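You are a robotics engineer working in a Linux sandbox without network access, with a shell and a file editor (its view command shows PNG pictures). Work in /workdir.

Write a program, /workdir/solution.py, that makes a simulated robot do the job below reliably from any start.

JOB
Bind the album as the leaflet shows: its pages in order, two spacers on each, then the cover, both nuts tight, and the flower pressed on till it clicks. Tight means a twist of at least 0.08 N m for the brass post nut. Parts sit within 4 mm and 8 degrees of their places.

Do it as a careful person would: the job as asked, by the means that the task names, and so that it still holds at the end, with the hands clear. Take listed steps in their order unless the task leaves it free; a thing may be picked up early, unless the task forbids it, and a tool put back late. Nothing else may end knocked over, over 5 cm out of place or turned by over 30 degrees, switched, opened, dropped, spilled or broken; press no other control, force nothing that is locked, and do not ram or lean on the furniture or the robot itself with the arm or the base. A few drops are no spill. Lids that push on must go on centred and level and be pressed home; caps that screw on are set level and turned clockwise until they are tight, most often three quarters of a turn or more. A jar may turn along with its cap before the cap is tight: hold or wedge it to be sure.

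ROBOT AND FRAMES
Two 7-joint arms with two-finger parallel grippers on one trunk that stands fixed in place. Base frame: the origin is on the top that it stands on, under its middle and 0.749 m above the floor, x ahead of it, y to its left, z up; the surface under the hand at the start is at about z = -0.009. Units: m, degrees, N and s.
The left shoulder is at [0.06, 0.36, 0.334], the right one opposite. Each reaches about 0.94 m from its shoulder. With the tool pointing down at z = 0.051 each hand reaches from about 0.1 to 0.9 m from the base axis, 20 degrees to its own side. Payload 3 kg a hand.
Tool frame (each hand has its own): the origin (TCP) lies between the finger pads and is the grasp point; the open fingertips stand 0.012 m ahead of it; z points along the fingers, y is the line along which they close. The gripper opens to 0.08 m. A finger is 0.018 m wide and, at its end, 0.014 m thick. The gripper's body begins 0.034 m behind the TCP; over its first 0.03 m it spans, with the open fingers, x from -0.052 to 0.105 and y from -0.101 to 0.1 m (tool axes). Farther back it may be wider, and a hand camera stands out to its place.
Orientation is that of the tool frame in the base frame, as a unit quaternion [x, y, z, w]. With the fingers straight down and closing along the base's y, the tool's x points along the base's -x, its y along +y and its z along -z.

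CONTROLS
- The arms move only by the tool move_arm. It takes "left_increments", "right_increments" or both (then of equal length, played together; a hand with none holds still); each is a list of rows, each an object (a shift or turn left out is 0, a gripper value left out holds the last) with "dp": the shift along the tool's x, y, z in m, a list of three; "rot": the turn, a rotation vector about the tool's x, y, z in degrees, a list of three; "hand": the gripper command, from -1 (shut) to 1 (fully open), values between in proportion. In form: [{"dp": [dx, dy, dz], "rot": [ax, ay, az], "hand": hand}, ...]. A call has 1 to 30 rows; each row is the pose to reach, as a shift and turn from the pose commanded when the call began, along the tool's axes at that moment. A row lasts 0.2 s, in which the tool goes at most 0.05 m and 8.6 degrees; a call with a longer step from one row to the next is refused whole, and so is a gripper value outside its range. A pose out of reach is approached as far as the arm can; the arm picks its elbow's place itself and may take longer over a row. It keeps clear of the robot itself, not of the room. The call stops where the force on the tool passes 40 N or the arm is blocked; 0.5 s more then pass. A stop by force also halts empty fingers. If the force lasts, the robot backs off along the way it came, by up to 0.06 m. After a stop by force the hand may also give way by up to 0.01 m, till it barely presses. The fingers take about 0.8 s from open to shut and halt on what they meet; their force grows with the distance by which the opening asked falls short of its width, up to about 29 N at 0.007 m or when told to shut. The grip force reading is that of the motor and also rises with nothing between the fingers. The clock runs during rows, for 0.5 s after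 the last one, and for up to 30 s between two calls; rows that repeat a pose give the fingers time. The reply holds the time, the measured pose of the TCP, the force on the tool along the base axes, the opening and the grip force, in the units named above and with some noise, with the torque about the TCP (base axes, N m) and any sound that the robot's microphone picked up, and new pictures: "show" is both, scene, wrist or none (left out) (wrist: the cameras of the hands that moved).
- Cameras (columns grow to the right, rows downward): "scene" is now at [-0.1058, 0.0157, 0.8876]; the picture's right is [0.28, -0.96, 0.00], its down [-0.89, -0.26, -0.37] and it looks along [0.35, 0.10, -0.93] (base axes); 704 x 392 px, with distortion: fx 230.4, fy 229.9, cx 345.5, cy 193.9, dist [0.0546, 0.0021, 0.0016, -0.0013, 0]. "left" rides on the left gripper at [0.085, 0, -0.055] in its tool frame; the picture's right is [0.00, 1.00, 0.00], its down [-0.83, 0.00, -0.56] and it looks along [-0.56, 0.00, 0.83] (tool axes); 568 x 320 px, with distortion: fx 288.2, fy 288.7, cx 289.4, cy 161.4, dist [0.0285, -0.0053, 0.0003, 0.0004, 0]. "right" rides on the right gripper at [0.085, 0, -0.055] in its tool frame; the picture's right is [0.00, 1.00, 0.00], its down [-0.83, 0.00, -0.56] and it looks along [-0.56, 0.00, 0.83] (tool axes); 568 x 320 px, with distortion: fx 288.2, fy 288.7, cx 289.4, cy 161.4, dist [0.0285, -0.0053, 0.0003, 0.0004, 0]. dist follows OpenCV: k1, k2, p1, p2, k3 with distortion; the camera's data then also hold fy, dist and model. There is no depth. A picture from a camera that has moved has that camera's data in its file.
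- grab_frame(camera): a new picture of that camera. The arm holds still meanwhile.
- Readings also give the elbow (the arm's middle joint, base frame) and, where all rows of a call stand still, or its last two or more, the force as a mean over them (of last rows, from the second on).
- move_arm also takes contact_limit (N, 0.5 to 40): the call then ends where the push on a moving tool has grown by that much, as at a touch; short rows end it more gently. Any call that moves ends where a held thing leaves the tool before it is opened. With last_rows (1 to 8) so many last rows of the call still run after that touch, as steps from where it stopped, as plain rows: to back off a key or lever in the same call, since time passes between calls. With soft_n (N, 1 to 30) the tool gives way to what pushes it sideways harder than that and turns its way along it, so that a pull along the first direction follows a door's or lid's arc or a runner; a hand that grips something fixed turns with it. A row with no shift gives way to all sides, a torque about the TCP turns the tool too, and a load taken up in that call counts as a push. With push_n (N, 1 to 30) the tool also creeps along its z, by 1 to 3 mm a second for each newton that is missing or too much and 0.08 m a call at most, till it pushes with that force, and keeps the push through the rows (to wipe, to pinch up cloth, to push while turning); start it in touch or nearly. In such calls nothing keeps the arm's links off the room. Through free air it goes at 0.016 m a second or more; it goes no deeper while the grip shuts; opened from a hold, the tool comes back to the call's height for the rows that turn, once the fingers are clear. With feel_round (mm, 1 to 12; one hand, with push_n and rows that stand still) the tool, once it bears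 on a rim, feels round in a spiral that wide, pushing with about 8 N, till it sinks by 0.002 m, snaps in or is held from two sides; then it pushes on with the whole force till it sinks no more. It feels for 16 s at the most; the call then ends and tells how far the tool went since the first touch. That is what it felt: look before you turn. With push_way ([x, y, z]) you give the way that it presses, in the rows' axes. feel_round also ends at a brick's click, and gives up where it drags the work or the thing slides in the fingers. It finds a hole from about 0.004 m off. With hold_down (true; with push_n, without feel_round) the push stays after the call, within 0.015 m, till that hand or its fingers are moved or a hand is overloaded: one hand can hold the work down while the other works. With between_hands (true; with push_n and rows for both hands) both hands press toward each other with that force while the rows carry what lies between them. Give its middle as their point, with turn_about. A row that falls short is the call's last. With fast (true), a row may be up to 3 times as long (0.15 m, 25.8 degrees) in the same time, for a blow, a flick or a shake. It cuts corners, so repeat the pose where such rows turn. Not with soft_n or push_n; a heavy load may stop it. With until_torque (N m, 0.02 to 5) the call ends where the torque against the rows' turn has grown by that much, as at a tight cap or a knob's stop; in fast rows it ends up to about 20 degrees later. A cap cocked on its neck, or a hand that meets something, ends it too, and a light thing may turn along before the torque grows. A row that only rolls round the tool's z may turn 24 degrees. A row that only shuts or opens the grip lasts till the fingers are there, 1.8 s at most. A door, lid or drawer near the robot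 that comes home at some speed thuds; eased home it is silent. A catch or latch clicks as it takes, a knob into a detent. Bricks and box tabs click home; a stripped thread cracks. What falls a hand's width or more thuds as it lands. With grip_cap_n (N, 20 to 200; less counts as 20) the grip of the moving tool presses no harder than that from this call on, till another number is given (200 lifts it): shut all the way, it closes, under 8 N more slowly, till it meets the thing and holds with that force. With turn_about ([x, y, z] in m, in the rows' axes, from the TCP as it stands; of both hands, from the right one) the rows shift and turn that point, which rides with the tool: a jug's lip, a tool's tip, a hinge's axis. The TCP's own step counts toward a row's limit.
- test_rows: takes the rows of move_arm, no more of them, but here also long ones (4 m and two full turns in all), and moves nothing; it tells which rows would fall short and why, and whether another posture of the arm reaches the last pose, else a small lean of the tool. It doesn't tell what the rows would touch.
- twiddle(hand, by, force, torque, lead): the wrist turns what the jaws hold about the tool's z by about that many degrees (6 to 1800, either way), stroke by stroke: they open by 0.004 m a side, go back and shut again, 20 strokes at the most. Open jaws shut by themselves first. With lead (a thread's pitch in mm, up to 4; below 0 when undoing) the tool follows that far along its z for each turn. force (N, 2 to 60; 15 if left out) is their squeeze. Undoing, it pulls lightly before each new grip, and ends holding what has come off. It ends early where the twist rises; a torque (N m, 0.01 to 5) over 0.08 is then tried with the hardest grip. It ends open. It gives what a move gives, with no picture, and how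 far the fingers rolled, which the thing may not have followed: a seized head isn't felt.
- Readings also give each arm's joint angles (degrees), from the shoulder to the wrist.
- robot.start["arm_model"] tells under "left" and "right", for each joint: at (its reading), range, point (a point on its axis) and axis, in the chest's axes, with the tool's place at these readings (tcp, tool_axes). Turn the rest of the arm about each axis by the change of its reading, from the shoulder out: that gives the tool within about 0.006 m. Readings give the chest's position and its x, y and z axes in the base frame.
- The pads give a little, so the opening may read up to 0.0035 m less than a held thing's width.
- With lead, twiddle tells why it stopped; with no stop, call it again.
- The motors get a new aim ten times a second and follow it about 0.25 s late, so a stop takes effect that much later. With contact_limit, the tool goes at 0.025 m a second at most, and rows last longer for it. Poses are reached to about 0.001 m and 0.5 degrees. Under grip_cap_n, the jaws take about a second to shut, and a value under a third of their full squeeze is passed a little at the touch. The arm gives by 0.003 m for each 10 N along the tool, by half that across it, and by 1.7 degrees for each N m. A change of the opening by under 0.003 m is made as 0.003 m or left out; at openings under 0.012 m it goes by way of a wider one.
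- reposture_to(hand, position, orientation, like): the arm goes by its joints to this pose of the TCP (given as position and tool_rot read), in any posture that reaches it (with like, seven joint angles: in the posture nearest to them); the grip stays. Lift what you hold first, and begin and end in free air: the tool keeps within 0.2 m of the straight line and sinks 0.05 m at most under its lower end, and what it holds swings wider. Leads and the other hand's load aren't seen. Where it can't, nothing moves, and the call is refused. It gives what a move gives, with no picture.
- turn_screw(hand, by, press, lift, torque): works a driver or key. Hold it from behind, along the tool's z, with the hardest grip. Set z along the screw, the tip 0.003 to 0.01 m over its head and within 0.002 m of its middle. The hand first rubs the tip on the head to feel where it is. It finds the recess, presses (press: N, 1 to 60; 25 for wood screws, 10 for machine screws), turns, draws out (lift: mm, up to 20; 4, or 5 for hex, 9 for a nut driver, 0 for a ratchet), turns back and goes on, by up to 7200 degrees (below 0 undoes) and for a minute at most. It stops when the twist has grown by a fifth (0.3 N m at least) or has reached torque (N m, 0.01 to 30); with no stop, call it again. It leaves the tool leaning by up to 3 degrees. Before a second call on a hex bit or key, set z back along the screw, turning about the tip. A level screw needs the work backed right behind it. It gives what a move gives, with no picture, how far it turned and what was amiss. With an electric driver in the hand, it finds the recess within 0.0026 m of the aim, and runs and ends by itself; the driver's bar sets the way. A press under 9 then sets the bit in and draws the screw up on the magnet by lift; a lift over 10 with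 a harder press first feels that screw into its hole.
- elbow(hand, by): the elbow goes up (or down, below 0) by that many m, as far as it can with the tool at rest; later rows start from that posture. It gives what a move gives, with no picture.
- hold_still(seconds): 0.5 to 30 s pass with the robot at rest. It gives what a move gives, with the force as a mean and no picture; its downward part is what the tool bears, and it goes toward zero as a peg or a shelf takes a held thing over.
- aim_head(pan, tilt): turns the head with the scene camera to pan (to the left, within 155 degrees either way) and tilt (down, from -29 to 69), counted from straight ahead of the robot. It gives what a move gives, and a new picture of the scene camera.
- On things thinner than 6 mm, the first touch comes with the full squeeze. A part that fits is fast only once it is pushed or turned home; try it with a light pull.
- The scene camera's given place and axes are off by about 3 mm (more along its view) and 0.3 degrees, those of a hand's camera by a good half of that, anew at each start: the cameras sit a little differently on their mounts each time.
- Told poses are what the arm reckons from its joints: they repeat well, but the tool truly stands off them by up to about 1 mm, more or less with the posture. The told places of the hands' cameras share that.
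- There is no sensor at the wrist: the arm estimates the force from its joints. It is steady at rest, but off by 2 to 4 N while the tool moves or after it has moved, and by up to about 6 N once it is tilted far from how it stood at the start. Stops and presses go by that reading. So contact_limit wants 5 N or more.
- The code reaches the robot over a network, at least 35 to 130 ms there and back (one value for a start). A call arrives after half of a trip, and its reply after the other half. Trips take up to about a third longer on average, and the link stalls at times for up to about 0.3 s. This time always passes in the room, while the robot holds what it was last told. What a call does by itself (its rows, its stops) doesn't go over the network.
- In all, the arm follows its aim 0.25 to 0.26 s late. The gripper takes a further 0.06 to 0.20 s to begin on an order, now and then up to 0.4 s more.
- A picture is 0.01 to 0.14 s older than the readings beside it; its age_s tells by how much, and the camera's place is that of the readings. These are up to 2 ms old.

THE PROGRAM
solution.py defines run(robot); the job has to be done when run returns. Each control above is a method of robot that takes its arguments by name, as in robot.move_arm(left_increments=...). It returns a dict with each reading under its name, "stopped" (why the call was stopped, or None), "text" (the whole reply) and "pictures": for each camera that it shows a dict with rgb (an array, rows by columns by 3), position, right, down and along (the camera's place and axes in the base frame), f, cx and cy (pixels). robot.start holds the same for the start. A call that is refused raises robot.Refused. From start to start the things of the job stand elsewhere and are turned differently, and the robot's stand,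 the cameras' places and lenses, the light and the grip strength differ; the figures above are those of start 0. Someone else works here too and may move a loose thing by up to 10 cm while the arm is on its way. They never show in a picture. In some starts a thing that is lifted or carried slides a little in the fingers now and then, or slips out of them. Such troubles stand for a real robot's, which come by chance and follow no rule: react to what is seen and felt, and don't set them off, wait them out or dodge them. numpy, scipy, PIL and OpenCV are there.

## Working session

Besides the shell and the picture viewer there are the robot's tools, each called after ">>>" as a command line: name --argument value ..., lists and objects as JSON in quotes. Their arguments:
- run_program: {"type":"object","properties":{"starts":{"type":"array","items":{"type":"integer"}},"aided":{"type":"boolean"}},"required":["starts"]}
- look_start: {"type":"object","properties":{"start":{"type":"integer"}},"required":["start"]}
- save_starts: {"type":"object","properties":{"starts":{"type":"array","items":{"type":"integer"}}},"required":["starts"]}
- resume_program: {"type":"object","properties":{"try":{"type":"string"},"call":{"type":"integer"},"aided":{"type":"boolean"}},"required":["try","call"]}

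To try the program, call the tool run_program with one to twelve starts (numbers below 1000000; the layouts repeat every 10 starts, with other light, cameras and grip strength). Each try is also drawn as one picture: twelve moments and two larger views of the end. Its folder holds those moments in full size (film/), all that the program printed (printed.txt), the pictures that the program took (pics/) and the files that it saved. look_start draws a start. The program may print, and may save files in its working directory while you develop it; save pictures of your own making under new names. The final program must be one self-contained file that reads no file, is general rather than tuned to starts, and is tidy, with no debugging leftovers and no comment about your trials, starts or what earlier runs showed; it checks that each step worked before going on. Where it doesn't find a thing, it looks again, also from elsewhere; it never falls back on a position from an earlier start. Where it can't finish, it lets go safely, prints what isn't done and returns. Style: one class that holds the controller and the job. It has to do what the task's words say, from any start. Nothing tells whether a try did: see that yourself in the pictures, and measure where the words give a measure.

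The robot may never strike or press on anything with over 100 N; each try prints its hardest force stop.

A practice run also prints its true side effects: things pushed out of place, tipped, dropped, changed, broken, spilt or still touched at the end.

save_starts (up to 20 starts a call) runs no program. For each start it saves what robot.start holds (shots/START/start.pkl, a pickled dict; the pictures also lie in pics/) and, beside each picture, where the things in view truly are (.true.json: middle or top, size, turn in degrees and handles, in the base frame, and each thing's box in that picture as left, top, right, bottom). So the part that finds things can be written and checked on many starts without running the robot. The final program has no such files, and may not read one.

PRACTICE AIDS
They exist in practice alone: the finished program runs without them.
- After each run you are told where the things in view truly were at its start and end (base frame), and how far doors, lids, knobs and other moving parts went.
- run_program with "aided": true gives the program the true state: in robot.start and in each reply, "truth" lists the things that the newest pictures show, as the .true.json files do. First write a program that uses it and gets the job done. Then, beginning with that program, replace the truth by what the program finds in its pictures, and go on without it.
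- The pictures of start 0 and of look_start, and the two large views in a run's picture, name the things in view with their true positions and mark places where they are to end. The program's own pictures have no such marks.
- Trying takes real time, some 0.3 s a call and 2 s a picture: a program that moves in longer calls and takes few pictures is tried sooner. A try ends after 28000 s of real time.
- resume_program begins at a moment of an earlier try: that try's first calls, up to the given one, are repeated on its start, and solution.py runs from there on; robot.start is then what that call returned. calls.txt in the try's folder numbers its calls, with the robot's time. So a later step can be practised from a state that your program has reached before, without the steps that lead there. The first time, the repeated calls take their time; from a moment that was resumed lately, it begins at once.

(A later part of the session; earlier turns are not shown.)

```bash
cd /workdir; cat src/d_arm.py src/e_hold.py; sed -n 1,330p src/f_job.py
```

```text
# ---------------------------------------------------------------------------- the arms
# The figures are those of the right arm; the left one is its mirror image.

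HANDS = ('left', 'right')
OTHER = {'left': 'right', 'right': 'left'}
MIRROR = {'left': np.diag([1.0, -1.0, 1.0]), 'right': np.eye(3)}
FOOT, SHOULDER = np.array([0.06, -0.36, 0]), np.array([0.06, -0.36, 0.334])
UPPER_ARM, FOREARM, WRIST = np.array([(0.0825, 0, 0.316), (-0.0825, 0, 0.384), (-0.088, 0, 0.207)])
JOINT_ENDS = np.array([(-164, 164), (-99, 99), (-164, 164), (30, 174), (-164, 164), (-33, 130), (-209, 119)])
FINGERTIP, FINGER_HALF_WIDTH, PALM, FULL_GAP = 0.012, 0.009, 0.034, 0.08

# Balls that cover the arm: link, middle in the link's frame, radius. Link 7 is the tool.
BALLS = np.array(
    [(0, 0, 0, .01, .072), (0, 0, 0, .055, .066), (0, 0, 0, .1, .06), (0, -.06, 0, .07, .06),
     (0, -.09, .03, .02, .065), (0, -.09, -.03, .02, .065), (0, 0, .065, -.005, .032), (0, 0, -.065, -.005, .032),
     (1, 0, 0, -.19, .057), (1, 0, 0, -.15, .057), (1, 0, -.015, -.115, .057), (1, 0, -.05, -.06, .052),
     (1, 0, -.075, 0, .056), (1, 0, -.025, 0, .057),
     (2, 0, .025, 0, .057), (2, 0, .075, 0, .056), (2, 0, .05, .06, .052), (2, 0, .012, .12, .057),
     (2, 0, 0, .17, .057),
     (3, 0, 0, .216, .057), (3, .015, .015, .256, .052), (3, .0825, .06, .316, .052), (3, .0825, .02, .316, .052),
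     (4, 0, -.02, 0, .052), (4, 0, -.06, 0, .052), (4, -.0825, 0, .095, .056), (4, -.07, -.015, .06, .052),
     (5, 0, 0, -.22, .054), (5, 0, .05, -.18, .04), (5, 0, .075, -.13, .032), (5, 0, .085, -.085, .034),
     (5, 0, .09, -.045, .037), (5, 0, .08, 0, .05), (5, 0, .035, 0, .05), (5, 0, -.005, 0, .05),
     (6, -.088, 0, -.035, .047), (6, -.088, 0, .01, .047), (7, 0, 0, -.16, .046), (7, 0, 0, -.13, .046),
     (7, .09, 0, -.064, .025), (7, .06, 0, -.09, .015), (7, -.028, 0, -.065, .026), (7, 0, -.065, -.125, .028)]
    + [(7, 0, y, z, r) for y in (-.077, -.04, 0, .04, .077) for z, r in ((-.058, .025), (-.088, .028))]
    + [(7, 0, side * y, z, r) for side in (-1, 1) for y, z, r in ((.021, 0, .013), (.03, -.025, .016))])
LINK, RADIUS = BALLS[:, 0].astype(int), BALLS[:, 4]
SWINGING = (LINK >= 3) & ((LINK < 7) | (BALLS[:, 3] < -PALM))  # all that sweeps the room, but for the fingers
FEET = [block(level(MIRROR[hand] @ FOOT - up(0.02)), (0.15, 0.15, 0.4), 0.075) for hand in HANDS]
PLATE_CORNERS = [MIRROR[hand] @ FOOT + rot_z(bearing) @ (radius, 0, 0)  # of the square plates under the feet
                 for hand in HANDS for bearing in (-45, 45) for radius in (0.11, 0.121)]
MAST = [block(level((0, 0, -0.01)), (0.108, 0.108, 0.065), 0.054),
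        block(level((-0.045, 0, 0.05)), (0.17, 0.07, 0.07)),
        block(np.array([-0.025, 0, 0.12, 0, -7, 0]), (0.05, 0.05, 0.68)),
        block(level((-0.12, 0, 0.78)), (0.2, 0.2, 0.2))]


def tool_axes(yaw, lean=0.0):
    """Fingers down with the camera looking along yaw; leaning turns the camera to look more steeply."""
    return rot_z(yaw) @ rot_y(180 + lean)


def turn_between(start, end):
    """The rotation vector from one orientation to another, about the first one's axes."""
    return Rotation.from_matrix(np.swapaxes(start, -1, -2) @ end).as_rotvec(degrees=True)


def link_frames(hand, joints):
    """Origins and axes of the foot, the six links and the tool, for each row of joint angles."""
    joints = np.atleast_2d(joints)
    axes = [rot_z(np.zeros(len(joints)))]
    for number in range(7):
        axes.append(axes[-1] @ (rot_y if number % 2 else rot_z)(joints[:, number]))
    shoulder = axes[0] @ SHOULDER
    elbow = shoulder + axes[3] @ UPPER_ARM
    wrist = elbow + axes[4] @ FOREARM
    origins = [axes[0] @ FOOT, shoulder, shoulder, shoulder, elbow, wrist, wrist, wrist + axes[6] @ WRIST]
    return np.stack(origins, 1) @ MIRROR[hand], MIRROR[hand] @ np.stack(axes, 1) @ MIRROR[hand]


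def ball_middles(hand, joints):
    origins, axes = link_frames(hand, joints)
    return origins[:, LINK] + np.einsum('nkij,kj->nki', axes[:, LINK], BALLS[:, 1:4] @ MIRROR[hand])


def least_gap(balls, some, other_balls, others):
    """For each posture, the least distance between two sets of balls."""
    first, second = balls[:, some], other_balls[:, others].transpose(0, 2, 1)
    squares = np.sum(first ** 2, 2, keepdims=True) + np.sum(second ** 2, 1, keepdims=True) - 2 * first @ second
    return (np.sqrt(np.abs(squares)) - RADIUS[some, None] - RADIUS[others]).min((1, 2))


def joint_room(joints):
    """How far the joint that is nearest to an end is from it."""
    return np.minimum(joints - JOINT_ENDS[:, 0], JOINT_ENDS[:, 1] - joints).min(-1)


def awkwardness(joints):
    """A cost for a swung elbow, a stretched arm and joints near their ends."""
    return (np.abs(joints[..., 2]) / 100 + (joints[..., 2] / 55) ** 4 + np.abs(joints[..., 4]) / 30
            + np.maximum(0, 65 - joints[..., 3]) / 20 + np.maximum(0, 7 - joint_room(joints)) / 2)


def postures(hand, position, axes):
    """Joint angles that reach a pose of the tool, the least awkward first."""
    position, axes = MIRROR[hand] @ position, MIRROR[hand] @ axes @ MIRROR[hand]
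    plain = heading(position - SHOULDER) - heading(np.cross(axes[:, 1], up(1)))
    q7 = np.arange(JOINT_ENDS[6, 0] - 1, JOINT_ENDS[6, 1], 3.0) + plain % 3
    frame6 = axes @ rot_z(-q7)
    reach = position - frame6 @ WRIST - SHOULDER
    upper, fore = length(UPPER_ARM), length(FOREARM)
    found = []
    with np.errstate(invalid='ignore'):
        q4 = np.degrees(np.arccos((length(reach) ** 2 - upper ** 2 - fore ** 2) / (2 * upper * fore))
                        + np.arctan2(UPPER_ARM[0], UPPER_ARM[2]) - np.arctan2(FOREARM[0], FOREARM[2]))
        reach4, reach6 = rot_y(-q4) @ UPPER_ARM + FOREARM, np.einsum('nji,nj->ni', frame6, reach)
        for wrist_side, shoulder_side in itertools.product((1, -1), repeat=2):
            q6 = np.degrees(wrist_side * np.arccos(reach4[:, 2] / np.hypot(reach6[:, 0], reach6[:, 2]))
                            - np.arctan2(reach6[:, 0], reach6[:, 2]))
            q5 = wrap(heading(reach4.T) - heading(np.einsum('nij,nj->in', rot_y(q6), reach6)))
            frame3 = frame6 @ rot_y(-q6) @ rot_z(-q5) @ rot_y(-q4)
            q1 = heading(shoulder_side * frame3[:, :, 2].T)
            q2 = shoulder_side * np.degrees(np.arccos(frame3[:, 2, 2]))
            q3 = heading(shoulder_side * (frame3[:, 2] * (-1, 1, 1)).T)
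            found.append(np.stack([q1, q2, q3, q4, q5, wrap(q6), q7], 1))
    found = np.vstack(found)
    found = found[joint_room(found) > 1.5]
    return found[np.argsort(awkwardness(found))]


def follow(hand, joints, position, axes):
    """Where these postures go when rows take the tool to a nearby pose: by the least joint motion."""
    for _ in range(3):
        origins, frames = link_frames(hand, joints)
        hinges = np.stack([frames[:, k + 1, :, 1] if k % 2 else MIRROR[hand][1, 1] * frames[:, k + 1, :, 2]
                           for k in range(7)], 1)
        jacobian = np.dstack([np.cross(hinges, origins[:, 7:] - origins[:, 1:]), hinges])
        error = np.c_[position - origins[:, 7], Rotation.from_matrix(axes @ frames[:, 7].transpose(0, 2, 1)).as_rotvec()]
        joints = joints + np.degrees(np.einsum('ni,nij->nj', error, np.linalg.pinv(jacobian)))
    return joints


def ring_posture(hand, inward, radius, height, lean=0.0):
    """The plain posture with the tool at this bearing and distance from the arm's own foot."""
    yaw = inward * MIRROR[hand][1, 1]
    return postures(hand, MIRROR[hand] @ FOOT + rot_z(yaw) @ (radius, 0, height), tool_axes(yaw, lean))[0]


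def stepping_stones(hand, ends):
    """Postures that may serve on the way between these two: plain ones, and others close to either end."""
    origins, axes = link_frames(hand, ends)
    bearings = heading((origins[:, 7] @ MIRROR[hand] - FOOT).T)
    rings = [ring_posture(hand, 0, radius, height) for radius in (0.35, 0.45) for height in (0.17, 0.34)]
    stones = [np.r_[q1, ring[1:6], q7] for q1 in (*np.linspace(*bearings, 3), -20, 20)
              for ring in rings for q7 in ends[:, 6]]
    for end, position, turn, bearing in zip(ends, origins[:, 7], axes[:, 7], bearings):
        for shift in (up(0.08), *(rot_z(np.arange(0, 360, 60)) @ (0.08, 0, 0.04))):
            near = follow(hand, end[None], position + shift, turn)[0]
            halfway = (near + np.r_[bearing, rings[2][1:6], near[6]]) / 2
            stones += [near, follow(hand, halfway[None], position + 1.5 * shift, link_frames(hand, halfway)[1][0, 7])[0]]
    return np.array([stone for stone in stones if joint_room(stone) > 3])


# ---------------------------------------------------------------------------- holding things

# For each kind: its width between the fingers, and the turn after which they fit on it again.
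GRIPS = {'pink': (0.024, 90), 'yellow': (0.028, 36), 'green': (0.028, 60), 'blue': (0.027, 30),
         'orange': (0.023, 90), 'cover': (0.018, 180), 'spacer': (0.016, 15), 'nut': (0.022, 15),
         'flower': (0.025, 60)}
GRIPS.update({kind: GRIPS[part_of(kind)] for kind in UPTURNED})
GRIPS.update({kind: (GRIPS[part_of(kind)][0] + 0.0015, 180) for kind in EDGEWISE})
TIP_ROOM = 0.0015  # under the fingertips while they hold a thing
SIDE_ROOM = 0.005  # between each open finger and the thing
# The corners of the gripper's body that come down when it leans.
HEELS = np.array([(x, y, -0.0465) for x in (-0.052, 0.1) for y in (-0.024, -0.012, 0, 0.012, 0.024)])


def make_hold(hand, kind, turn=0, lean=0):
    """A way to hold a thing; grip is its pose from the TCP of a tool that has this lean and no yaw."""
    corner = tool_axes(0, abs(lean)) @ (-FINGER_HALF_WIDTH, 0, FINGERTIP)  # the lowest one of a finger
    lowest = min(corner[2], *HEELS @ tool_axes(0, lean)[2])
    place = (min(corner[0], 0), 0, lowest - TIP_ROOM) - rot_z(turn) @ handle_of(kind)
    return SimpleNamespace(hand=hand, kind=kind, turn=turn, lean=lean, grip=level(place, turn))


def tool_for(hold, pose):
    """The tool's position and axes that put the held thing at this pose."""
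    turn = axes_of(pose) @ axes_of(hold.grip).T
    return pose[:3] - turn @ hold.grip[:3], turn @ tool_axes(0, hold.lean)


def finger_points(gap):
    """The corners of both fingers and the points halfway between them, in the tool frame."""
    one = FINGER[np.array(np.triu_indices(len(FINGER)))].mean(0) + (0, gap / 2, 0)
    return np.vstack([one, one * (1, -1, 1)])


# ---------------------------------------------------------------------------- the job

HOVER = 0.115  # height of the TCP over the table before it goes down to a thing
PARKED = ring_posture('right', -60, 0.36, 0.38)
# From where a hand looks over the table (bearing, radius, height, lean), and how that changes with setbacks.
SURVEY = np.array([(inward, 0.35, 0.36, 8) for inward in (-45, 10, 60)]
                  + [(inward, 0.27, 0.36, 32) for inward in (55, 0, -60)])
SURVEY_SHIFT = np.array([-8, 0.02, 0, 0])
LEANS = (0, 15, -15, -25, 28, 38, 46, 52, 56)
TIPPING_LEANS = (-30, 52)  # taken with the first and laid down with the second, a part makes a quarter turn
# Room that an arm keeps from itself, from the other arm and from the furniture.
WIDE_BERTH, CLOSE_BERTH = np.array([0.055, 0.05, 0.025]), np.array([0.024, 0.04, 0.004])
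# Where a hole is tried in turn until it takes its pin.
SEARCH = [rot_z(turn) @ (radius, 0, 0) for radius, step in ((0, 360), (0.0016, 60), (0.003, 36))
          for turn in range(0, 360, step)]
# The turns against the board in which a part may be put on.
SEAT_TURNS = {**dict.fromkeys(SHEETS, (0,)), **dict.fromkeys(('spacer', 'nut'), (0, -25, 25, 180, 155, 205)),
              'flower': (-90, 90)}
TOUCH, PRESS = 7, 30  # N
GIVE = 0.0004  # by which a hand backs off after a touch
TIGHT, THREAD_PITCH = 0.14, 0.9  # N m, mm
SURE = 0.88  # the score from which a sighted thing is taken for real
TRIES = 8


class AlbumBinder:
    """Drives the robot and binds the album. A step that goes wrong raises RuntimeError and is tried again."""

    def __init__(self, robot):
        self.robot = robot
        self.reading = robot.start
        self.mount_errors = {}
        self.table = 0.0
        self.touches = []  # heights at which the fingers have felt the table
        self.board = None  # its pose, at the height of the table
        self.pile = BOARD_FACE  # height of the album's topmost face
        self.room = list(MAST)
        self.steps = list(binding_steps())
        self.done = 0
        self.things = []  # the loose parts
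        self.first_look = None  # its views, and where the sheets and the small parts lay in them
        self.hold = None
        self.clicked = False
        self.setbacks = 0  # in the present step
        self.in_doubt = False  # whether a part may be elsewhere than listed
        self.brought = False  # whether the present step's part has been on its way to the album
        self.misses = []  # poses at which a closer look found nothing
        self.dice = np.random.default_rng(0)

    # ------------------------------------------------------------------------ readings and plain moves

    def joints(self, hand):
        return np.array(self.reading[f'{hand}_joint angles'], float)

    def tool(self, hand):
        return (np.array(self.reading[f'{hand}_position'], float),
                Rotation.from_quat(self.reading[f'{hand}_tool_rot']).as_matrix())

    def gap(self, hand):
        return self.reading[f'{hand}_finger_gap']

    def picture(self, camera):
        return self.robot.grab_frame(camera=camera)['pictures'][camera]

    def look(self, hand):
        return make_view(self.picture(hand), self.gap(hand), self.mount_errors[hand])

    def look_twice(self, hand):
        """A view from a step to the roomier side, and one from where the hand is."""
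        position, axes = self.tool(hand)
        sides = position + np.outer((-0.05, 0.05), axes[:, 1])
        joints = follow(hand, np.tile(self.joints(hand), (2, 1)), sides, axes)
        room = np.c_[self.spare_room(hand, joints, self.room) - CLOSE_BERTH, joint_room(joints) / 200].min(1)
        self.glide(hand, sides[room.argmax()], axes)
        aside = self.look(hand)
        self.glide(hand, position, axes)
        return [aside, self.look(hand)]

    def command(self, control, **arguments):
        """Calls a control of the robot and tells why it stopped early, if it did."""
        self.reading = getattr(self.robot, control)(**arguments)
        stopped = self.reading['stopped']
        self.clicked |= any(sound in str(self.reading.get('heard')) for sound in ('snap', 'click'))
        if self.hold and ('left the' in (stopped or '') or self.gap(self.hold.hand) < 0.005):
            kind, self.hold = self.hold.kind, None
            raise RuntimeError(f'the {kind} slipped out of the fingers')
        return stopped

    def glide(self, hand, position, axes=None, step=0.025, **options):
        """Moves the tool in a straight line, in rows of about this length."""
        start, start_axes = self.tool(hand)
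        shift = (position - start) @ start_axes
        turn = np.zeros(3) if axes is None else turn_between(start_axes, axes)
        count = int(np.clip(np.ceil(max(length(shift) / step, length(turn) / 6)), 1, 30))
        rows = [{'dp': (share * shift).tolist(), 'rot': (share * turn).tolist()}
                for share in np.arange(1, count + 1) / count]
        return self.command('move_arm', **{f'{hand}_increments': rows}, **options)

    def carry(self, pose, **options):
        return self.glide(self.hold.hand, *tool_for(self.hold, pose), **options)

    def reach(self, hold, pose, **options):
        """Glides to where the hold takes a thing at this pose. Next to its own foot an arm stays a little short."""
        position, axes = tool_for(hold, pose)
        for _ in range(6):
            stopped = self.glide(hold.hand, position, axes, **options)
            if stopped or 'out of reach' not in self.reading['text']:
                return stopped
            back = self.tool(hold.hand)[0] - axes[:, 2] * (0.0025, 0.0025, 0)
            self.glide(hold.hand, back)
            position[:2] = back[:2]
        raise RuntimeError(f'the arm does not get to the {hold.kind}')

    def set_gap(self, hand, gap):
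        self.command('move_arm', **{f'{hand}_increments': [{'hand': float(2 * gap / FULL_GAP - 1)}]})

    def open_for(self, hand, kind):
        self.set_gap(hand, GRIPS[kind][0] + 2 * SIDE_ROOM)

    def hover_over(self, position, axes):
        """Where the tool waits above a place: straight up at first, then back along the fingers."""
        rise = self.table + HOVER - position[2]
        return position + up(min(rise, 0.03)) + axes[:, 2] / axes[2, 2] * max(rise - 0.03, 0)

    def rise(self, hand):
        position, axes = self.tool(hand)
        hover = self.hover_over(position, axes)
        if length((hover - position)[:2]) > 0.005:
            self.glide(hand, position + up(0.03), step=0.01)
        if hover[2] > position[2] + 0.005:
            self.glide(hand, hover, step=0.02)

    def let_go(self):
        hold, self.hold = self.hold, None
        self.open_for(hold.hand, hold.kind)
        self.rise(hold.hand)

    # ------------------------------------------------------------------------ ways for the arms

    def solids(self):
        """The furniture, the table and the album as far as it is bound."""
        if self.board is None:
            return self.room
        return self.room + [block(raised(self.board, -0.1), (3, 3, 0.096))] + self.album(HANDLE_HEIGHT)

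    def album(self, headroom=0.0):
        """The solids of the jig, the posts and the pile of sheets."""
        parts = JIG_RAILS + [(hole, (0.008, 0.008, POST_TOP)) for hole in HOLES]
        parts.append((up(0), (*SIZE['board'][:2], self.pile + headroom)))
        return [block(shifted(self.board, place), size) for place, size in parts]

    def ground(self, point):
        """The height of what is under a point: the album, the jig or the table."""
        heights = self.table + np.array([JIG[2], self.pile])
        solid = distance_to(self.album(), [(*point[:2], height) for height in heights]) < 0.001
        return max(heights[solid], default=self.table)

    def spare_room(self, hand, joints, solids, other_joints=PARKED):
        """For each posture, the distance of the arm from itself, from the other arm and from the solids."""
        balls, others = ball_middles(hand, joints), ball_middles(OTHER[hand], other_joints)
        return np.c_[least_gap(balls, SWINGING & (LINK >= 5), balls, LINK <= 2),
                     least_gap(balls, SWINGING, others, LINK >= 0),
                     (distance_to(solids, balls[:, SWINGING]) - RADIUS[SWINGING]).min(1)]

    def room_on_the_way(self, hand, joints):
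        """The same beyond the wide berth, and that of the fingers with what they hold."""
        points = finger_points(self.gap(hand))
        if self.hold and self.hold.hand == hand:
            points = np.vstack([points, on(self.hold.grip, underside(self.hold.kind)) @ tool_axes(0, self.hold.lean)])
        origins, axes = link_frames(hand, joints)
        points = origins[:, 7:] + points @ axes[:, 7].transpose(0, 2, 1)
        free = np.minimum(distance_to(self.solids() + FEET, points), points[..., 2] - self.table - 0.03)
        spare = self.spare_room(hand, joints, self.solids(), self.joints(OTHER[hand]))
        return np.c_[spare - WIDE_BERTH, free.min(1) - 0.02]

    def route(self, hand, goal):
        """The postures through which an arm gets to the goal, by straight moves of its joints."""
        ends = np.array([self.joints(hand), goal])
        least = np.minimum(0, self.room_on_the_way(hand, ends).min(0)) - 0.004
        nodes = np.vstack([ends, stepping_stones(hand, ends)])
        nodes = nodes[(self.room_on_the_way(hand, nodes) > least).all(1)]
        effort = 40 + length((nodes[:, None] - nodes) * (1, 1, 1, 1, 0.5, 0.5, 0.3))
        effort *= 1 + self.setbacks * self.dice.random(effort.shape)

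        def is_free(first, last):
            joints = np.linspace(first, last, 3 + int(np.abs(last - first).max() / 3))
            way = link_frames(hand, joints)[0][:, 7]
            return (length(way - np.linspace(way[0], way[-1], len(way))).max() < 0.17
                    and way[:, 2].min() > min(way[0, 2], way[-1, 2]) - 0.04
                    and (self.room_on_the_way(hand, joints) > least).all())

        queue, reached = [(0, 0, [0])], set()
        while queue:
            _, cost, path = heapq.heappop(queue)
            if path[-1] in reached or len(path) > 1 and not is_free(*nodes[path[-2:]]):
                continue
            if path[-1] == 1:
                return nodes[path[1:]]
            reached.add(path[-1])
            for node in set(range(len(nodes))) - reached:
                further = cost + effort[path[-1], node]
                heapq.heappush(queue, (further + (node != 1) * effort[node, 1], further, path + [node]))
        raise RuntimeError(f'the {hand} arm has no free way')

    def swing(self, hand, joints, short=False):
        """Moves an arm to a posture by its joints. A refused swing is made in short parts, and those by rows."""
        position, axes = (part[0, 7] for part in link_frames(hand, joints))
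        try:
            stopped = self.command('reposture_to', hand=hand, position=position.tolist(), like=joints.tolist(),
                                   orientation=Rotation.from_matrix(axes).as_quat().tolist())
        except self.robot.Refused:
            stopped = (self.glide(hand, position, axes) if short else
                       any(self.swing(hand, part, True) for part in np.linspace(self.joints(hand), joints, 9)[1:]))
        return stopped or length(self.tool(hand)[0] - position) > 0.02

    def travel(self, hand, goal):
        """Takes an arm to a posture through free air."""
        if np.abs(goal - self.joints(hand)).max() > 3 and any(self.swing(hand, one) for one in self.route(hand, goal)):
            raise RuntimeError(f'the {hand} arm was stopped on its way')

    def park(self, hand):
        self.travel(hand, PARKED)

    def go_to(self, way):
        self.park(OTHER[way.hold.hand])
        self.travel(way.hold.hand, way.joints)

    def way_to(self, hold, pose, neighbours=None):
        """The posture from which the hand gets down to a thing at this pose, with its cost; None if there is none.

        Without neighbours to keep the fingers clear of, the pose is one on the album."""
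        position, axes = tool_for(hold, pose)
        free, solids = 0.02, self.room
        if neighbours is not None:
            corners = position + np.vstack([HEELS, finger_points(GRIPS[hold.kind][0] + 2 * SIDE_ROOM)]) @ axes.T
            free, solids = min(free, distance_to(neighbours, corners).min()), self.solids()
        if free < 0.002:
            return None
        hover = self.hover_over(position, axes)
        above = postures(hold.hand, hover, axes)[:60]
        above = above[(self.spare_room(hold.hand, above, solids) > WIDE_BERTH).all(1)] if len(above) else above
        below, cost = above, awkwardness(above) + 100 * (0.02 - free)
        stages = [(point, axes) for point in (*np.linspace(hover, position + up(0.03), 3)[1:], position - up(TIP_ROOM))]
        if hold.kind == 'nut' and neighbours is None:
            stages += [(position, axes @ rot_z(turn)) for turn in (25, 50, 75)]
        for stage in stages:
            if not len(above):
                return None
            below = follow(hold.hand, below, *stage)
            spare = (self.spare_room(hold.hand, below, solids) - CLOSE_BERTH).min(1)
            good = (spare > 0) & (joint_room(below) > 1.5)
            above, below, cost = above[good], below[good], (cost + 30 * np.maximum(0.02 - spare, 0))[good]
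        if not len(above):
            return None
        return SimpleNamespace(hold=hold, pose=pose, joints=above[cost.argmin()], cost=cost.min())

    def parts(self):
        """The kinds and poses of the loose parts and of those that were put on the album last."""
        return ([(thing.kind, thing.pose) for thing in self.things]
                + [(kind, shifted(self.board, place)) for _, kind, place in self.steps[:self.done][-3:]])

    def neighbours(self, kind, pose):
        """The solids around a thing that lies at this pose, but for those that it lies on."""
        solids = self.album() + [solid for other, place in self.parts() if 0 < length((place - pose)[:2]) < 0.2
                                 for solid in blocks_of(other, place)]
        return self.room + [solid for solid in solids if distance_to([solid], on(pose, handle_of(kind))) > 0.004]

    def ways_to_take(self, kind, pose, holds):
        neighbours = self.neighbours(kind, pose)
        turns = range(0, 360, GRIPS[kind][1]) if kind in ROUND else (0,)
        return [way for hold in holds for turn in turns if (way := self.way_to(hold, turned(pose, turn), neighbours))]

    # ------------------------------------------------------------------------ finding things

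    def unfold(self):
        """Takes both hands from where they start up to their parking places."""
        for hand in HANDS:
            x, y, z = self.tool(hand)[0]
            self.glide(hand, np.array([x, y, max(z, 0.33)]), step=0.04)
            self.glide(hand, np.array([min(x, 0.44), y, 0.36]), step=0.04)
        for hand in sorted(HANDS, key=lambda side: abs(self.joints(side)[0])):
            self.travel(hand, np.r_[0, PARKED[1:]])
            self.park(hand)

    def survey(self):
        """Looks over the table with both hands and lists the loose parts."""
        views = []
        for hand in HANDS:
            self.rise(hand)
            self.park(hand)
        for hand in HANDS:
            self.set_gap(hand, FULL_GAP)
            pictures = []
            for stop in SURVEY + self.setbacks // 2 * SURVEY_SHIFT:
                self.travel(hand, ring_posture(hand, *stop))
                pictures.append(self.picture(hand))
            self.park(hand)
            self.mount_errors[hand] = mount_error_of(pictures)
            views += [make_view(picture, FULL_GAP, self.mount_errors[hand]) for picture in pictures]
        if self.board is None:
            self.find_workplace(views)
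        self.things, self.in_doubt = [], False
        self.list_sheets(views)
        self.list_small_parts(views)
        self.first_look = self.first_look or SimpleNamespace(
            views=views, sheets={thing.kind: thing.pose for thing in self.things if thing.kind in SHEETS},
            places=[thing.pose for thing in self.things if thing.kind in SMALL_PARTS])

    def missing(self, kind):
        """How many more loose parts of a kind are needed than are listed."""
        return (sum(step[1] == part_of(kind) for step in self.steps[self.done:])
                - sum(part_of(thing.kind) == part_of(kind) for thing in self.things))

    def keep(self, views, found, least):
        """Lists as many of the sighted things as are missing: those that the views agree on best."""
        sheets = [solid for thing in self.things for solid in blocks_of(thing.kind, thing.pose)]
        things = []
        for sighting in found:
            if self.missing(sighting.kind) > sum(thing.kind == sighting.kind and thing.score > 0.99 for thing in things):
                kind, pose, score = self.appraise(views, sighting.kind, sighting.pose)
                score -= 0.06 * sum(length((pose - miss)[:2]) < 0.01 for miss in self.misses)
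                score -= 0.2 * (kind in EDGEWISE and pose[2] < self.ground(pose) - 0.005)  # too flat
                if kind not in SHEETS or on(pose, underside(kind))[:, 2].max() < self.table + 0.006:
                    pose = level(np.r_[pose[:2], self.ground(pose)], pose[3])
                things.append(SimpleNamespace(kind=kind, pose=pose, score=score))
        for thing in sorted(things, key=lambda thing: 0.1 * (distance_to(sheets, thing.pose[:3]) < 0.002) - thing.score):
            if thing.score > least and self.missing(thing.kind) and (thing.kind in SHEETS or self.is_vacant(thing.pose)):
                self.things.append(thing)

    def is_vacant(self, pose):
```

```bash
cd /workdir; sed -n 331,800p src/f_job.py
```

```text
        """Whether a small part can lie here, where no post, no handle and no other part is known to be."""
        taken = np.vstack([on(self.board, HOLES)] + [on(place, handle_of(kind)) for kind, place in self.parts()])
        return length((taken - pose[:3])[:, :2]).min() > 0.009

    def appraise(self, views, part, rough):
        """The kind, pose and score of a sighting. After the first look, a small part counts as far as it is new."""
        upright, score = agreement(views, part, rough)
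        if part in SHEETS or not self.first_look:
            return part, upright, score
        kind, pose = lie_of(views, part, rough, score)
        if kind == part:
            return part, upright, score - max(self.former_sharpness(part, upright) - 0.3, 0)
        pose, score = agreement(views, kind, pose)
        news = sharpness(views, kind, pose) - self.former_sharpness(kind, pose)
        return kind, pose, score * min(0.98, news / (0.85 if part == 'spacer' else 0.55))

    def former_sharpness(self, kind, pose):
        """How much a spot that was bare at the first look was like this part then. A sheet takes its print along."""
        first = self.first_look
        for sheet, now in self.parts():
            if sheet in first.sheets and distance_to([block(now, SIZE[sheet])], pose[:3]) < 0.012:
                pose = turned(shifted(first.sheets[sheet], (pose - now)[:3] @ axes_of(now)), pose[3] - now[3])
                break
        bare = all(length((place - pose)[:2]) > 0.015 for place in first.places)
        return max(sharpness(first.views, kind, pose), 0) if bare else 0

    def list_sheets(self, views):
        """Looks for the sheets on the table, and for those that aren't there on top of other things."""
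        for height in (0, 0.025, 0.05, 0.07):
            kinds = [kind for kind in SHEETS if self.missing(kind)]
            found = merged(one for view in views if kinds for one in find_sheets(view, kinds, self.table + height))
            self.keep(views, [thing for thing in found if thing.kind != 'cover' or self.done
                              or length((thing.pose - self.board)[:2]) > 0.03], 0.6)

    def list_small_parts(self, views):
        """Looks for the small parts on the table and, after the first look, on the jig and the album too."""
        def possible(point):
            return (point[0] > -0.1 and 0 < distance_to(FEET, point) < 0.68 and point[2] == self.ground(point)
                    and distance_to(self.room, point + up(0.004)) > 0.001)

        later = self.first_look is not None
        found = [one for height in ((0, JIG[2], self.pile) if later else (0,)) for view in views
                 for one in find_small_parts(view, self.table + height, possible, later)]
        self.keep(views, merged(one for one in found if one[2] > 0.7 or later and one[0] == 'flower'), 0.7)

    def find_workplace(self, views):
        """Finds the table's height, the board in its jig and the leaflet, and sets the bounds of the work."""
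        pages = merged(one for view in views for one in find_sheets(view, PAGES, self.table))
        if not pages:
            raise RuntimeError('no page is in view')
        self.table = np.median([fit(views, page.kind, outline_of(page.kind), page.pose,
                                    (0.005, 0.005, 0.008, 1))[0][2] for page in pages])
        teal = merged(one for view in views
                      for one in find_sheets(view, ['board'], self.table + BOARD_FACE - SIZE['board'][2]))
        covers = [one[1] for view in views for one in find_sheets(view, ['cover'], self.table) if one[2] > 0.6]
        boards = [thing.pose for thing in teal if all(length((thing.pose - cover)[:2]) > 0.05 for cover in covers)]
        if not boards:
            raise RuntimeError('the back board is not in view')
        board = level(np.r_[boards[0][:2], self.table], wrap(boards[0][3] + 90, 180) - 90)
        self.command('aim_head', pan=0, tilt=66)
        leaflet = find_leaflet(make_view(self.reading['pictures']['scene']), views, board)
        self.board, self.room = board, MAST + surroundings(board, leaflet)

    def confirm(self, views, kind, listed, doubt):
        """Where exactly a thing lies that should be near this pose; the last of the views is the closest."""
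        pose = listed
        if kind in SHEETS and pose[2] > self.table + 0.002:
            pose, _ = fit(views, kind, outline_of(kind), pose, (doubt, doubt, 0.001, 2, 2, 2))
        pose, steps = locate(views[-1:], kind, pose, doubt)
        if np.isnan(steps).mean() > 0.65 or kind in ('edgewise flower', 'upturned flower'):  # hidden, or in shade
            return listed
        if support(steps, 0.1) < 0.65 or length((pose - listed)[:2]) > 7 * doubt:
            self.misses.append(listed)
            raise RuntimeError(f'the {kind} is no longer where it was')
        return pose

    def find_seated(self, delivery, rise):
        """The pose of a part that sits in its place, or at most this much higher; None if none does."""
        hand, kind, seat = delivery.hold.hand, delivery.hold.kind, delivery.pose
        self.go_to(delivery)
        if kind == 'spacer':  # it hides the page's colour, which shows between the posts
            view, between = self.look(hand), shifted(self.board, HOLES.mean(0) + up(seat[2] - self.table))
            return seat if length(ring_tone(view, seat, 0.006) - ring_tone(view, between, 0.006)) > 0.7 else None
        pose, steps = locate(self.look_twice(hand), kind, raised(seat, rise / 2), 0.0015, 0.001 + rise / 3)
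        off = pose - seat
        return pose if support(steps, 0.15) > 0.6 and length(off[:2]) < 0.006 and -0.004 < off[2] < 0.005 + rise else None

    def free_post_length(self):
        return np.clip(POST_TOP - self.pile - HANDLE_HEIGHT - 0.001, 0.005, 0.03)

    def measure_board(self, hand):
        """Takes the empty hand over the posts and sets the board's pose by them."""
        middle = HOLES.mean(0)
        above = on(self.board, middle + up(HOVER))
        found = np.vstack([postures(hand, above + rot_z(yaw) @ (0.035, 0, 0), tool_axes(yaw, lean))[:20]
                           for yaw in self.board[3] + np.array([0, 180]) for lean in (0, 10)])
        found = found[(self.spare_room(hand, found, self.solids()) > WIDE_BERTH).all(1)]
        self.park(OTHER[hand])
        self.travel(hand, found[awkwardness(found).argmin()])
        pose = find_pins(self.look_twice(hand), shifted(self.board, middle + up(POST_TOP)), HOLES - middle,
                         self.free_post_length())
        self.board = level(np.r_[on(pose, -middle)[:2], self.table], pose[3])

    def examine(self, view):
        """Measures how the thing sits in the fingers. Tells whether it sits well, and much as it did before."""
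        hold = self.hold
        turn = tool_axes(0, hold.lean) @ view.tool_axes.T
        local = SimpleNamespace(**{**vars(view), 'position': turn @ (view.position - view.tcp), 'axes': view.axes @ turn.T})
        spread = {'spacer': (0.0015, 0.0003), 'nut': (0.0015, 0.0003),
                  'flower': (0.001, 0.0003, 0, 8)}.get(hold.kind, (0.002, 0.001, 0.002, 2, 3, 1))
        outline = outline_of(hold.kind)
        grip, steps = fit([local], 'any' if hold.kind == 'flower' else hold.kind, outline, hold.grip, spread)
        slide, hold.grip = length((grip - hold.grip)[:3]), grip
        if hold.kind == 'nut' and abs(fit([local], 'nut', outline, grip, (0.001, 0, 0, 0, 5))[0][4]) > 8:
            return False
        return support(steps, 0.1) > 0.55 and (hold.kind in SHEETS or slide < 0.002)

    def check_hold(self, view):
        if not self.examine(view):
            raise RuntimeError(f'the {self.hold.kind} has slid in the fingers')

    # ------------------------------------------------------------------------ fetching things

    def note_table(self, height):
        self.touches.append(height)
        change = np.median(self.touches) - self.table
        self.table += change
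        self.board = raised(self.board, change)
        for thing in self.things:
            thing.pose = raised(thing.pose, change)

    def pick(self, way):
        hold, pose = way.hold, way.pose
        hand, kind = hold.hand, hold.kind
        self.go_to(way)
        self.things = [thing for thing in self.things if length((thing.pose - pose)[:2]) > 0]
        self.open_for(hand, kind)
        views = [self.look(hand)]
        pose = self.confirm(views, kind, pose, 0.003)
        self.glide(hand, *tool_for(hold, shifted(pose, up(0.03))))
        views.append(self.look(hand))
        if not self.grasp(hold, self.confirm(views, kind, pose, 0.001)):
            self.misses.append(pose)
            raise RuntimeError(f'the fingers did not get the {kind}')

    def grasp(self, hold, pose):
        """Feels down for what the thing lies on, shuts the fingers and rises. Tells whether they got it."""
        hand, kind, gap = hold.hand, hold.kind, self.gap(hold.hand)
        if self.reach(hold, shifted(pose, up(0.003)), step=0.004, contact_limit=TOUCH + 2):
            raise RuntimeError(f'the fingers met something above the {kind}')
        touched = self.reach(hold, shifted(pose, up(-0.008)), step=0.001, contact_limit=TOUCH)
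        error = self.tool(hand)[0][2] - GIVE + TIP_ROOM - tool_for(hold, pose)[0][2]
        if touched and abs(pose[2] - self.table) < 0.002:
            self.note_table(pose[2] + error)
        pose = raised(pose, error)
        self.reach(hold, pose)
        self.set_gap(hand, 0)
        if abs(self.gap(hand) - GRIPS[kind][0] + 0.0015) > 0.003:
            self.set_gap(hand, gap)
        else:
            self.hold = make_hold(hand, kind, hold.turn, hold.lean)
            self.hold.grip[2] += tool_for(hold, pose)[0][2] - self.tool(hand)[0][2]
            if hold.turn == hold.lean == 0 and kind == part_of(kind):
                self.examine(self.look(hand))
        self.rise(hand)
        return self.hold is not None

    def feel_for_spacer(self):
        """Feels for a missing spacer at the corners of the arms' base plates, which can hide so low a thing."""
        for corner in PLATE_CORNERS:
            if way := self.choose('spacer', [level(corner + up(self.table))]):
                self.go_to(way)
                self.set_gap(way.hold.hand, 0.045)
                self.glide(way.hold.hand, *tool_for(way.hold, raised(way.pose, 0.03)))
                if self.grasp(way.hold, way.pose):
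                    return self.free_hands()

    def set_down(self, wanted):
        """Lays the held thing on a free place from which it can be taken with one of the wanted holds."""
        hold = self.hold
        yaws = (0,) if hold.kind in ROUND else range(0, 360, 30)
        poses = np.array([(x, self.board[1] + y, self.table, yaw, 0, 0) for x in np.arange(0.1, 0.62, 0.025)
                          for y in np.arange(-0.45, 0.46, 0.025) for yaw in yaws])
        solids = self.room + FEET + [block(self.board, np.add(JIG, 0.06))]
        solids += [one for thing in self.things for one in blocks_of(thing.kind, thing.pose)]
        free = distance_to(solids, poses[:, None, :3] + underside(hold.kind) @ axes_of(poses).transpose(0, 2, 1)).min(1)
        reach = np.min([np.abs(length(poses[:, :2] - (MIRROR[one.hand] @ FOOT)[:2]) - 0.45) for one in wanted], 0)
        cost = (length(poses[:, :3] - self.tool(hold.hand)[0]) - 8 * np.minimum(free, 0.045)
                + 8 * np.maximum(reach - 0.1, 0))
        for rank, pose in enumerate(poses[free > 0.015][np.argsort(cost[free > 0.015])]):
            ways = [way for way in self.ways_to_take(hold.kind, pose, [hold]) if way.cost < 2.5 + rank / 200]
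            if ways and any(way.cost < 1.5 + rank / 200 for way in self.ways_to_take(hold.kind, pose, wanted)):
                break
        else:
            raise RuntimeError(f'there is no free place for the {hold.kind}')
        way = min(ways, key=self.effort)
        self.go_to(way)
        self.carry(raised(way.pose, 0.03))
        self.carry(raised(way.pose, 0.003), step=0.004, contact_limit=TOUCH + 2)
        self.carry(raised(way.pose, -0.003), step=0.001, contact_limit=TOUCH)
        self.let_go()
        self.things.append(SimpleNamespace(kind=hold.kind, pose=way.pose, score=1.0))

    def effort(self, way):
        hand = way.hold.hand
        return way.cost + np.abs(way.joints - self.joints(hand)).max() / 300 + self.setbacks * self.dice.random()

    def choose(self, kind, poses, wanted=()):
        """The best way to take one of these things, if any: with a wanted hold, unless another is much easier."""
        options = [(self.effort(way), way) for pose in poses for way in self.ways_to_take(kind, pose, wanted)]
        turns = (0,) if kind in ROUND else range(0, 360, GRIPS[kind][1])
        for lean in LEANS:
            weak_grip = (lean == max(LEANS)) * (2 if kind in SHEETS else 0.1)
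            detour = 2.5 + abs(lean) / 40 + weak_grip
            if all(effort > detour for effort, _ in options):
                holds = [make_hold(hand, kind, turn, lean) for hand in HANDS for turn in turns]
                options += [(self.effort(way) + detour, way) for pose in poses
                            for way in self.ways_to_take(kind, pose, holds)]
        return min(options, key=lambda option: option[0])[1] if options else None

    def clear_album(self):
        """Moves aside the parts that the growing album would put out of reach."""
        for thing in [one for one in self.things if one.score > SURE and length((one.pose - self.board)[:2]) < 0.2]:
            pile, self.pile = self.pile, COVER_FACE
            hemmed_in = not self.choose(thing.kind, [thing.pose])
            self.pile = pile
            if hemmed_in and (way := self.choose(thing.kind, [thing.pose])):
                self.pick(way)
                self.set_down([make_hold(hand, thing.kind) for hand in HANDS])

    def deliveries(self, kind, place):
        """For each hand that can, its best way to put a part in its place; the best of them first."""
        seats = [turned(shifted(self.board, place), turn) for turn in SEAT_TURNS[kind]]
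        ways = sorted((way for hand in HANDS for seat in seats if (way := self.way_to(make_hold(hand, kind), seat))),
                      key=lambda way: way.cost)
        if not ways:
            raise RuntimeError('no arm reaches its place')
        return ways[:1] + [way for way in ways if way.hold.hand != ways[0].hold.hand and way.cost < ways[0].cost + 1.5][:1]

    def listed(self, kind):
        return [thing.pose for thing in self.things if thing.kind == kind]

    def likely(self, kind):
        """The poses of the sure things of a kind, and of those on the album, which can't wait till the end."""
        return [thing.pose for thing in self.things
                if thing.kind == kind and (thing.score > SURE or thing.pose[2] > self.table + 0.002)]

    def candidates(self, kind):
        """Groups of poses of things of a kind, in the order to take them.

        First come those on sheets, then those beside the growing album, and unsure ones last."""
        likely = self.likely(kind)
        sheets = [block(thing.pose, SIZE[thing.kind]) for thing in self.things if thing.kind in SHEETS]
        return ([pose for pose in likely if distance_to(sheets + self.album(), pose[:3]) < 0.002],
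                [pose for pose in likely if distance_to(self.album(), pose[:3]) < 0.06], likely, self.listed(kind))

    def lay_ready(self, kind, wanted):
        """The way to take a thing of this kind with one of the wanted holds; it is laid elsewhere first if need be."""
        for _ in range(3):
            way = next(filter(None, (self.choose(kind, poses, wanted) for poses in self.candidates(kind))), None)
            if not way:
                raise RuntimeError(f'no {kind} is within reach')
            if any(way.hold is hold for hold in wanted):
                return way
            self.pick(way)
            self.set_down(wanted)
        raise RuntimeError(f'the {kind} can not be held as it must be')

    def tip_over(self, kind):
        """Gives a dropped part a quarter turn: from upside down onto its edge, and from there onto a face."""
        def holds(one):
            leans = TIPPING_LEANS[:1] if one in UPTURNED else (0, -15)
            turns = (0, 180) if one == 'edgewise spacer' else (0,)
            return [make_hold(hand, one, turn, lean) for hand in HANDS for turn in turns for lean in leans]

        result = f'edgewise {part_of(kind)}' if kind in UPTURNED else part_of(kind)
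        self.pick(self.lay_ready(kind, holds(kind)))
        self.hold = make_hold(self.hold.hand, result, 0, TIPPING_LEANS[1])
        self.hold.grip[0] = tool_axes(0, TIPPING_LEANS[1])[0, 2] * (FINGERTIP + TIP_ROOM)
        self.set_down(holds(result))
        if result in EDGEWISE:
            self.tip_over(result)

    def take_stock(self):
        """Lists the loose parts, sets upright those that have tipped over and clears the album's sides."""
        for _ in range(3):
            self.survey()
            needed = self.steps[self.done][1]
            last_resort = None if self.likely(needed) else needed
            tipped = [kind for kind in EDGEWISE + UPTURNED
                      if self.choose(kind, self.listed(kind) if part_of(kind) == last_resort else self.likely(kind))]
            if not tipped:
                break
            self.tip_over(tipped[0])
        self.clear_album()

    def fetch(self, kind, deliveries):
        """Gets a thing of this kind into a hand and brings it over its place; returns the delivery that was used."""
        way = self.lay_ready(kind, [delivery.hold for delivery in deliveries])
        if kind in SHEETS:
            self.measure_board(way.hold.hand)
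        self.pick(way)
        self.brought = True
        delivery = next(one for one in deliveries if one.hold is way.hold)
        self.go_to(delivery)
        return delivery

    # ------------------------------------------------------------------------ binding

    def aim_at(self, delivery, place):
        """The pose at which the held part just meets the tips of the posts or the stud that it goes on."""
        hand, kind = self.hold.hand, self.hold.kind
        if kind in SHEETS:
            self.check_hold(self.look(hand))
            return raised(self.board, POST_TOP)
        views = self.look_twice(hand)
        self.check_hold(views[-1])
        top, free = (COVER_FACE + STUD_HEIGHT, STUD_HEIGHT) if kind == 'flower' else (POST_TOP, self.free_post_length())
        tip = find_pins(views, shifted(self.board, np.r_[place[:2], top]), [up(0)], free)
        return level(np.r_[tip[:2], self.table + top], delivery.pose[3])

    def set_on(self, aim):
        """Lowers the held part gently at a pose, until it bears on something or is well below it."""
        for height in (0.012, 0.007, 0.003):  # each step corrects the last
            self.carry(raised(aim, height), step=0.008)
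        self.carry(raised(aim, -0.0065), step=0.001, contact_limit=TOUCH)

    def depth_below(self, aim):
        """How far below a pose the holes of the held part have got."""
        hold = self.hold
        self.check_hold(self.look(hold.hand))
        position, axes = self.tool(hold.hand)
        hole = on(hold.grip, HOLES.mean(0) * (hold.kind in SHEETS))
        return aim[2] - (position + axes @ tool_axes(0).T @ hole)[2]

    def thread(self, delivery, place):
        """Lowers the held sheet or spacer over the posts and lets it go."""
        hold, top = self.hold, self.aim_at(delivery, place)
        for miss in SEARCH:
            self.set_on(shifted(top, miss))
            if self.depth_below(top) > 0.004:
                break
            self.glide(hold.hand, self.tool(hold.hand)[0] + up(0.012))
        else:
            raise RuntimeError('it does not go over the post')
        lowest = max(tool_for(hold, shifted(self.board, place))[0][2], top[2] - (0.038 if hold.kind in SHEETS else PALM - 0.003))
        self.glide(hold.hand, np.r_[self.tool(hold.hand)[0][:2], lowest], step=0.004, contact_limit=2 * TOUCH)
        self.let_go()

    def turn_nut(self, hand, angle):
        """Turns a nut clockwise and lets go of it. Tells whether it has come tight."""
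        stopped = self.command('twiddle', hand=hand, by=angle, lead=THREAD_PITCH, torque=TIGHT)
        self.open_for(hand, 'nut')
        return 'twist' in (stopped or '')

    def start_nut(self, delivery, place):
        """Sets the held nut on its post and gives it a first turn."""
        self.set_on(self.aim_at(delivery, place))
        hand, self.hold = self.hold.hand, None
        self.turn_nut(hand, 300)
        self.rise(hand)

    def tighten_nut(self, delivery, pose):
        """Takes the started nut anew, in its very middle, and turns it until it is tight."""
        hand = delivery.hold.hand
        self.open_for(hand, 'nut')
        position, axes = tool_for(delivery.hold, raised(pose, TIP_ROOM))
        self.glide(hand, position + up(0.015), axes)
        self.glide(hand, position, axes, step=0.004, contact_limit=TOUCH + 2)
        if not any(self.turn_nut(hand, 1800) for _ in range(4)):
            raise RuntimeError('it does not come tight')
        self.rise(hand)
        if self.find_seated(delivery, 0) is None:
            raise RuntimeError('it is not down on the cover')

    def set_flower(self, delivery, place):
        """Sets the held flower on the stud, which is looked for anew after a miss, since the cover has some play."""
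        hand, self.clicked = self.hold.hand, False
        for miss in SEARCH[:7]:
            aim = shifted(self.aim_at(delivery, place), miss * 0.7)
            self.set_on(aim)
            if self.clicked or self.depth_below(aim) > 0.002:
                return self.let_go()
            self.rise(hand)
        raise RuntimeError('it does not go on the stud')

    def press_flower(self, delivery, pose):
        """Presses the flower home with the shut fingers, unless it has clicked already."""
        hand = delivery.hold.hand
        if not self.clicked:
            self.set_gap(hand, 0)
            top = pose[:3] + up(SIZE['flower'][2] + FINGERTIP)
            self.glide(hand, top + up(0.004), step=0.008)
            self.glide(hand, top - up(0.02), step=0.0008, contact_limit=PRESS + self.setbacks)
            self.rise(hand)
        if not self.clicked:
            raise RuntimeError('it has not clicked')

    def add(self, kind, place):
        """Puts a part in its place, sees that it is there and makes it fast."""
        put, fasten = {'nut': (self.start_nut, self.tighten_nut),
                       'flower': (self.set_flower, self.press_flower)}.get(kind, (self.thread, None))
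        rise = POST_TOP - COVER_FACE if kind == 'nut' else 0
        delivery = self.deliveries(kind, place)[0]
        pose = self.find_seated(delivery, rise) if self.in_doubt and self.brought else None
        if pose is None:
            self.brought = False
            if kind == 'spacer' and self.setbacks % 3 == 2 and not self.choose(kind, self.likely(kind)):
                self.feel_for_spacer()
            if self.in_doubt:
                self.take_stock()
            delivery = self.fetch(kind, self.deliveries(kind, place))
            delivery.pose = turned(shifted(self.board, place), delivery.pose[3] - self.board[3])
            put(delivery, place)
            pose = self.find_seated(delivery, rise)
            if pose is None:
                raise RuntimeError('it is not in its place')
        if fasten:
            fasten(delivery, pose)
        if kind in SHEETS:
            self.pile = place[2] + SIZE[kind][2]
        self.done += 1

    def free_hands(self):
        """Lifts both hands clear of the work and lays down what is held."""
        for hand in HANDS:
            self.rise(hand)
        if self.hold:
            self.set_down([make_hold(hand, self.hold.kind) for hand in HANDS])

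    def get_ready(self):
        if not self.mount_errors:
            self.unfold()
        self.take_stock()

    def withdraw(self):
        for hand in HANDS:
            self.park(hand)

    def persist(self, name, action, *arguments):
        """Tries an action, each time with free hands, and tells whether it worked."""
        self.in_doubt = self.brought = False
        for self.setbacks in range(TRIES):
            try:
                self.free_hands()
                action(*arguments)
                return True
            except (RuntimeError, self.robot.Refused) as trouble:
                print(f'Trouble with {name}: {trouble}')
                self.in_doubt |= self.hold is None
        return False

    def bind(self):
        if self.persist('the first look', self.get_ready):
            for name, kind, place in self.steps:
                if not self.persist(name, self.add, kind, place):
                    break
        if not self.persist('clearing the hands', self.withdraw) and self.hold:
            hand = self.hold.hand
            self.glide(hand, self.tool(hand)[0] - up(HOVER), step=0.004, contact_limit=TOUCH)
            self.let_go()
        left = [name for name, _, _ in self.steps[self.done:]]
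        print('Not done: ' + ', '.join(left) if left else 'The album is bound.')


def run(robot):
    AlbumBinder(robot).bind()
```

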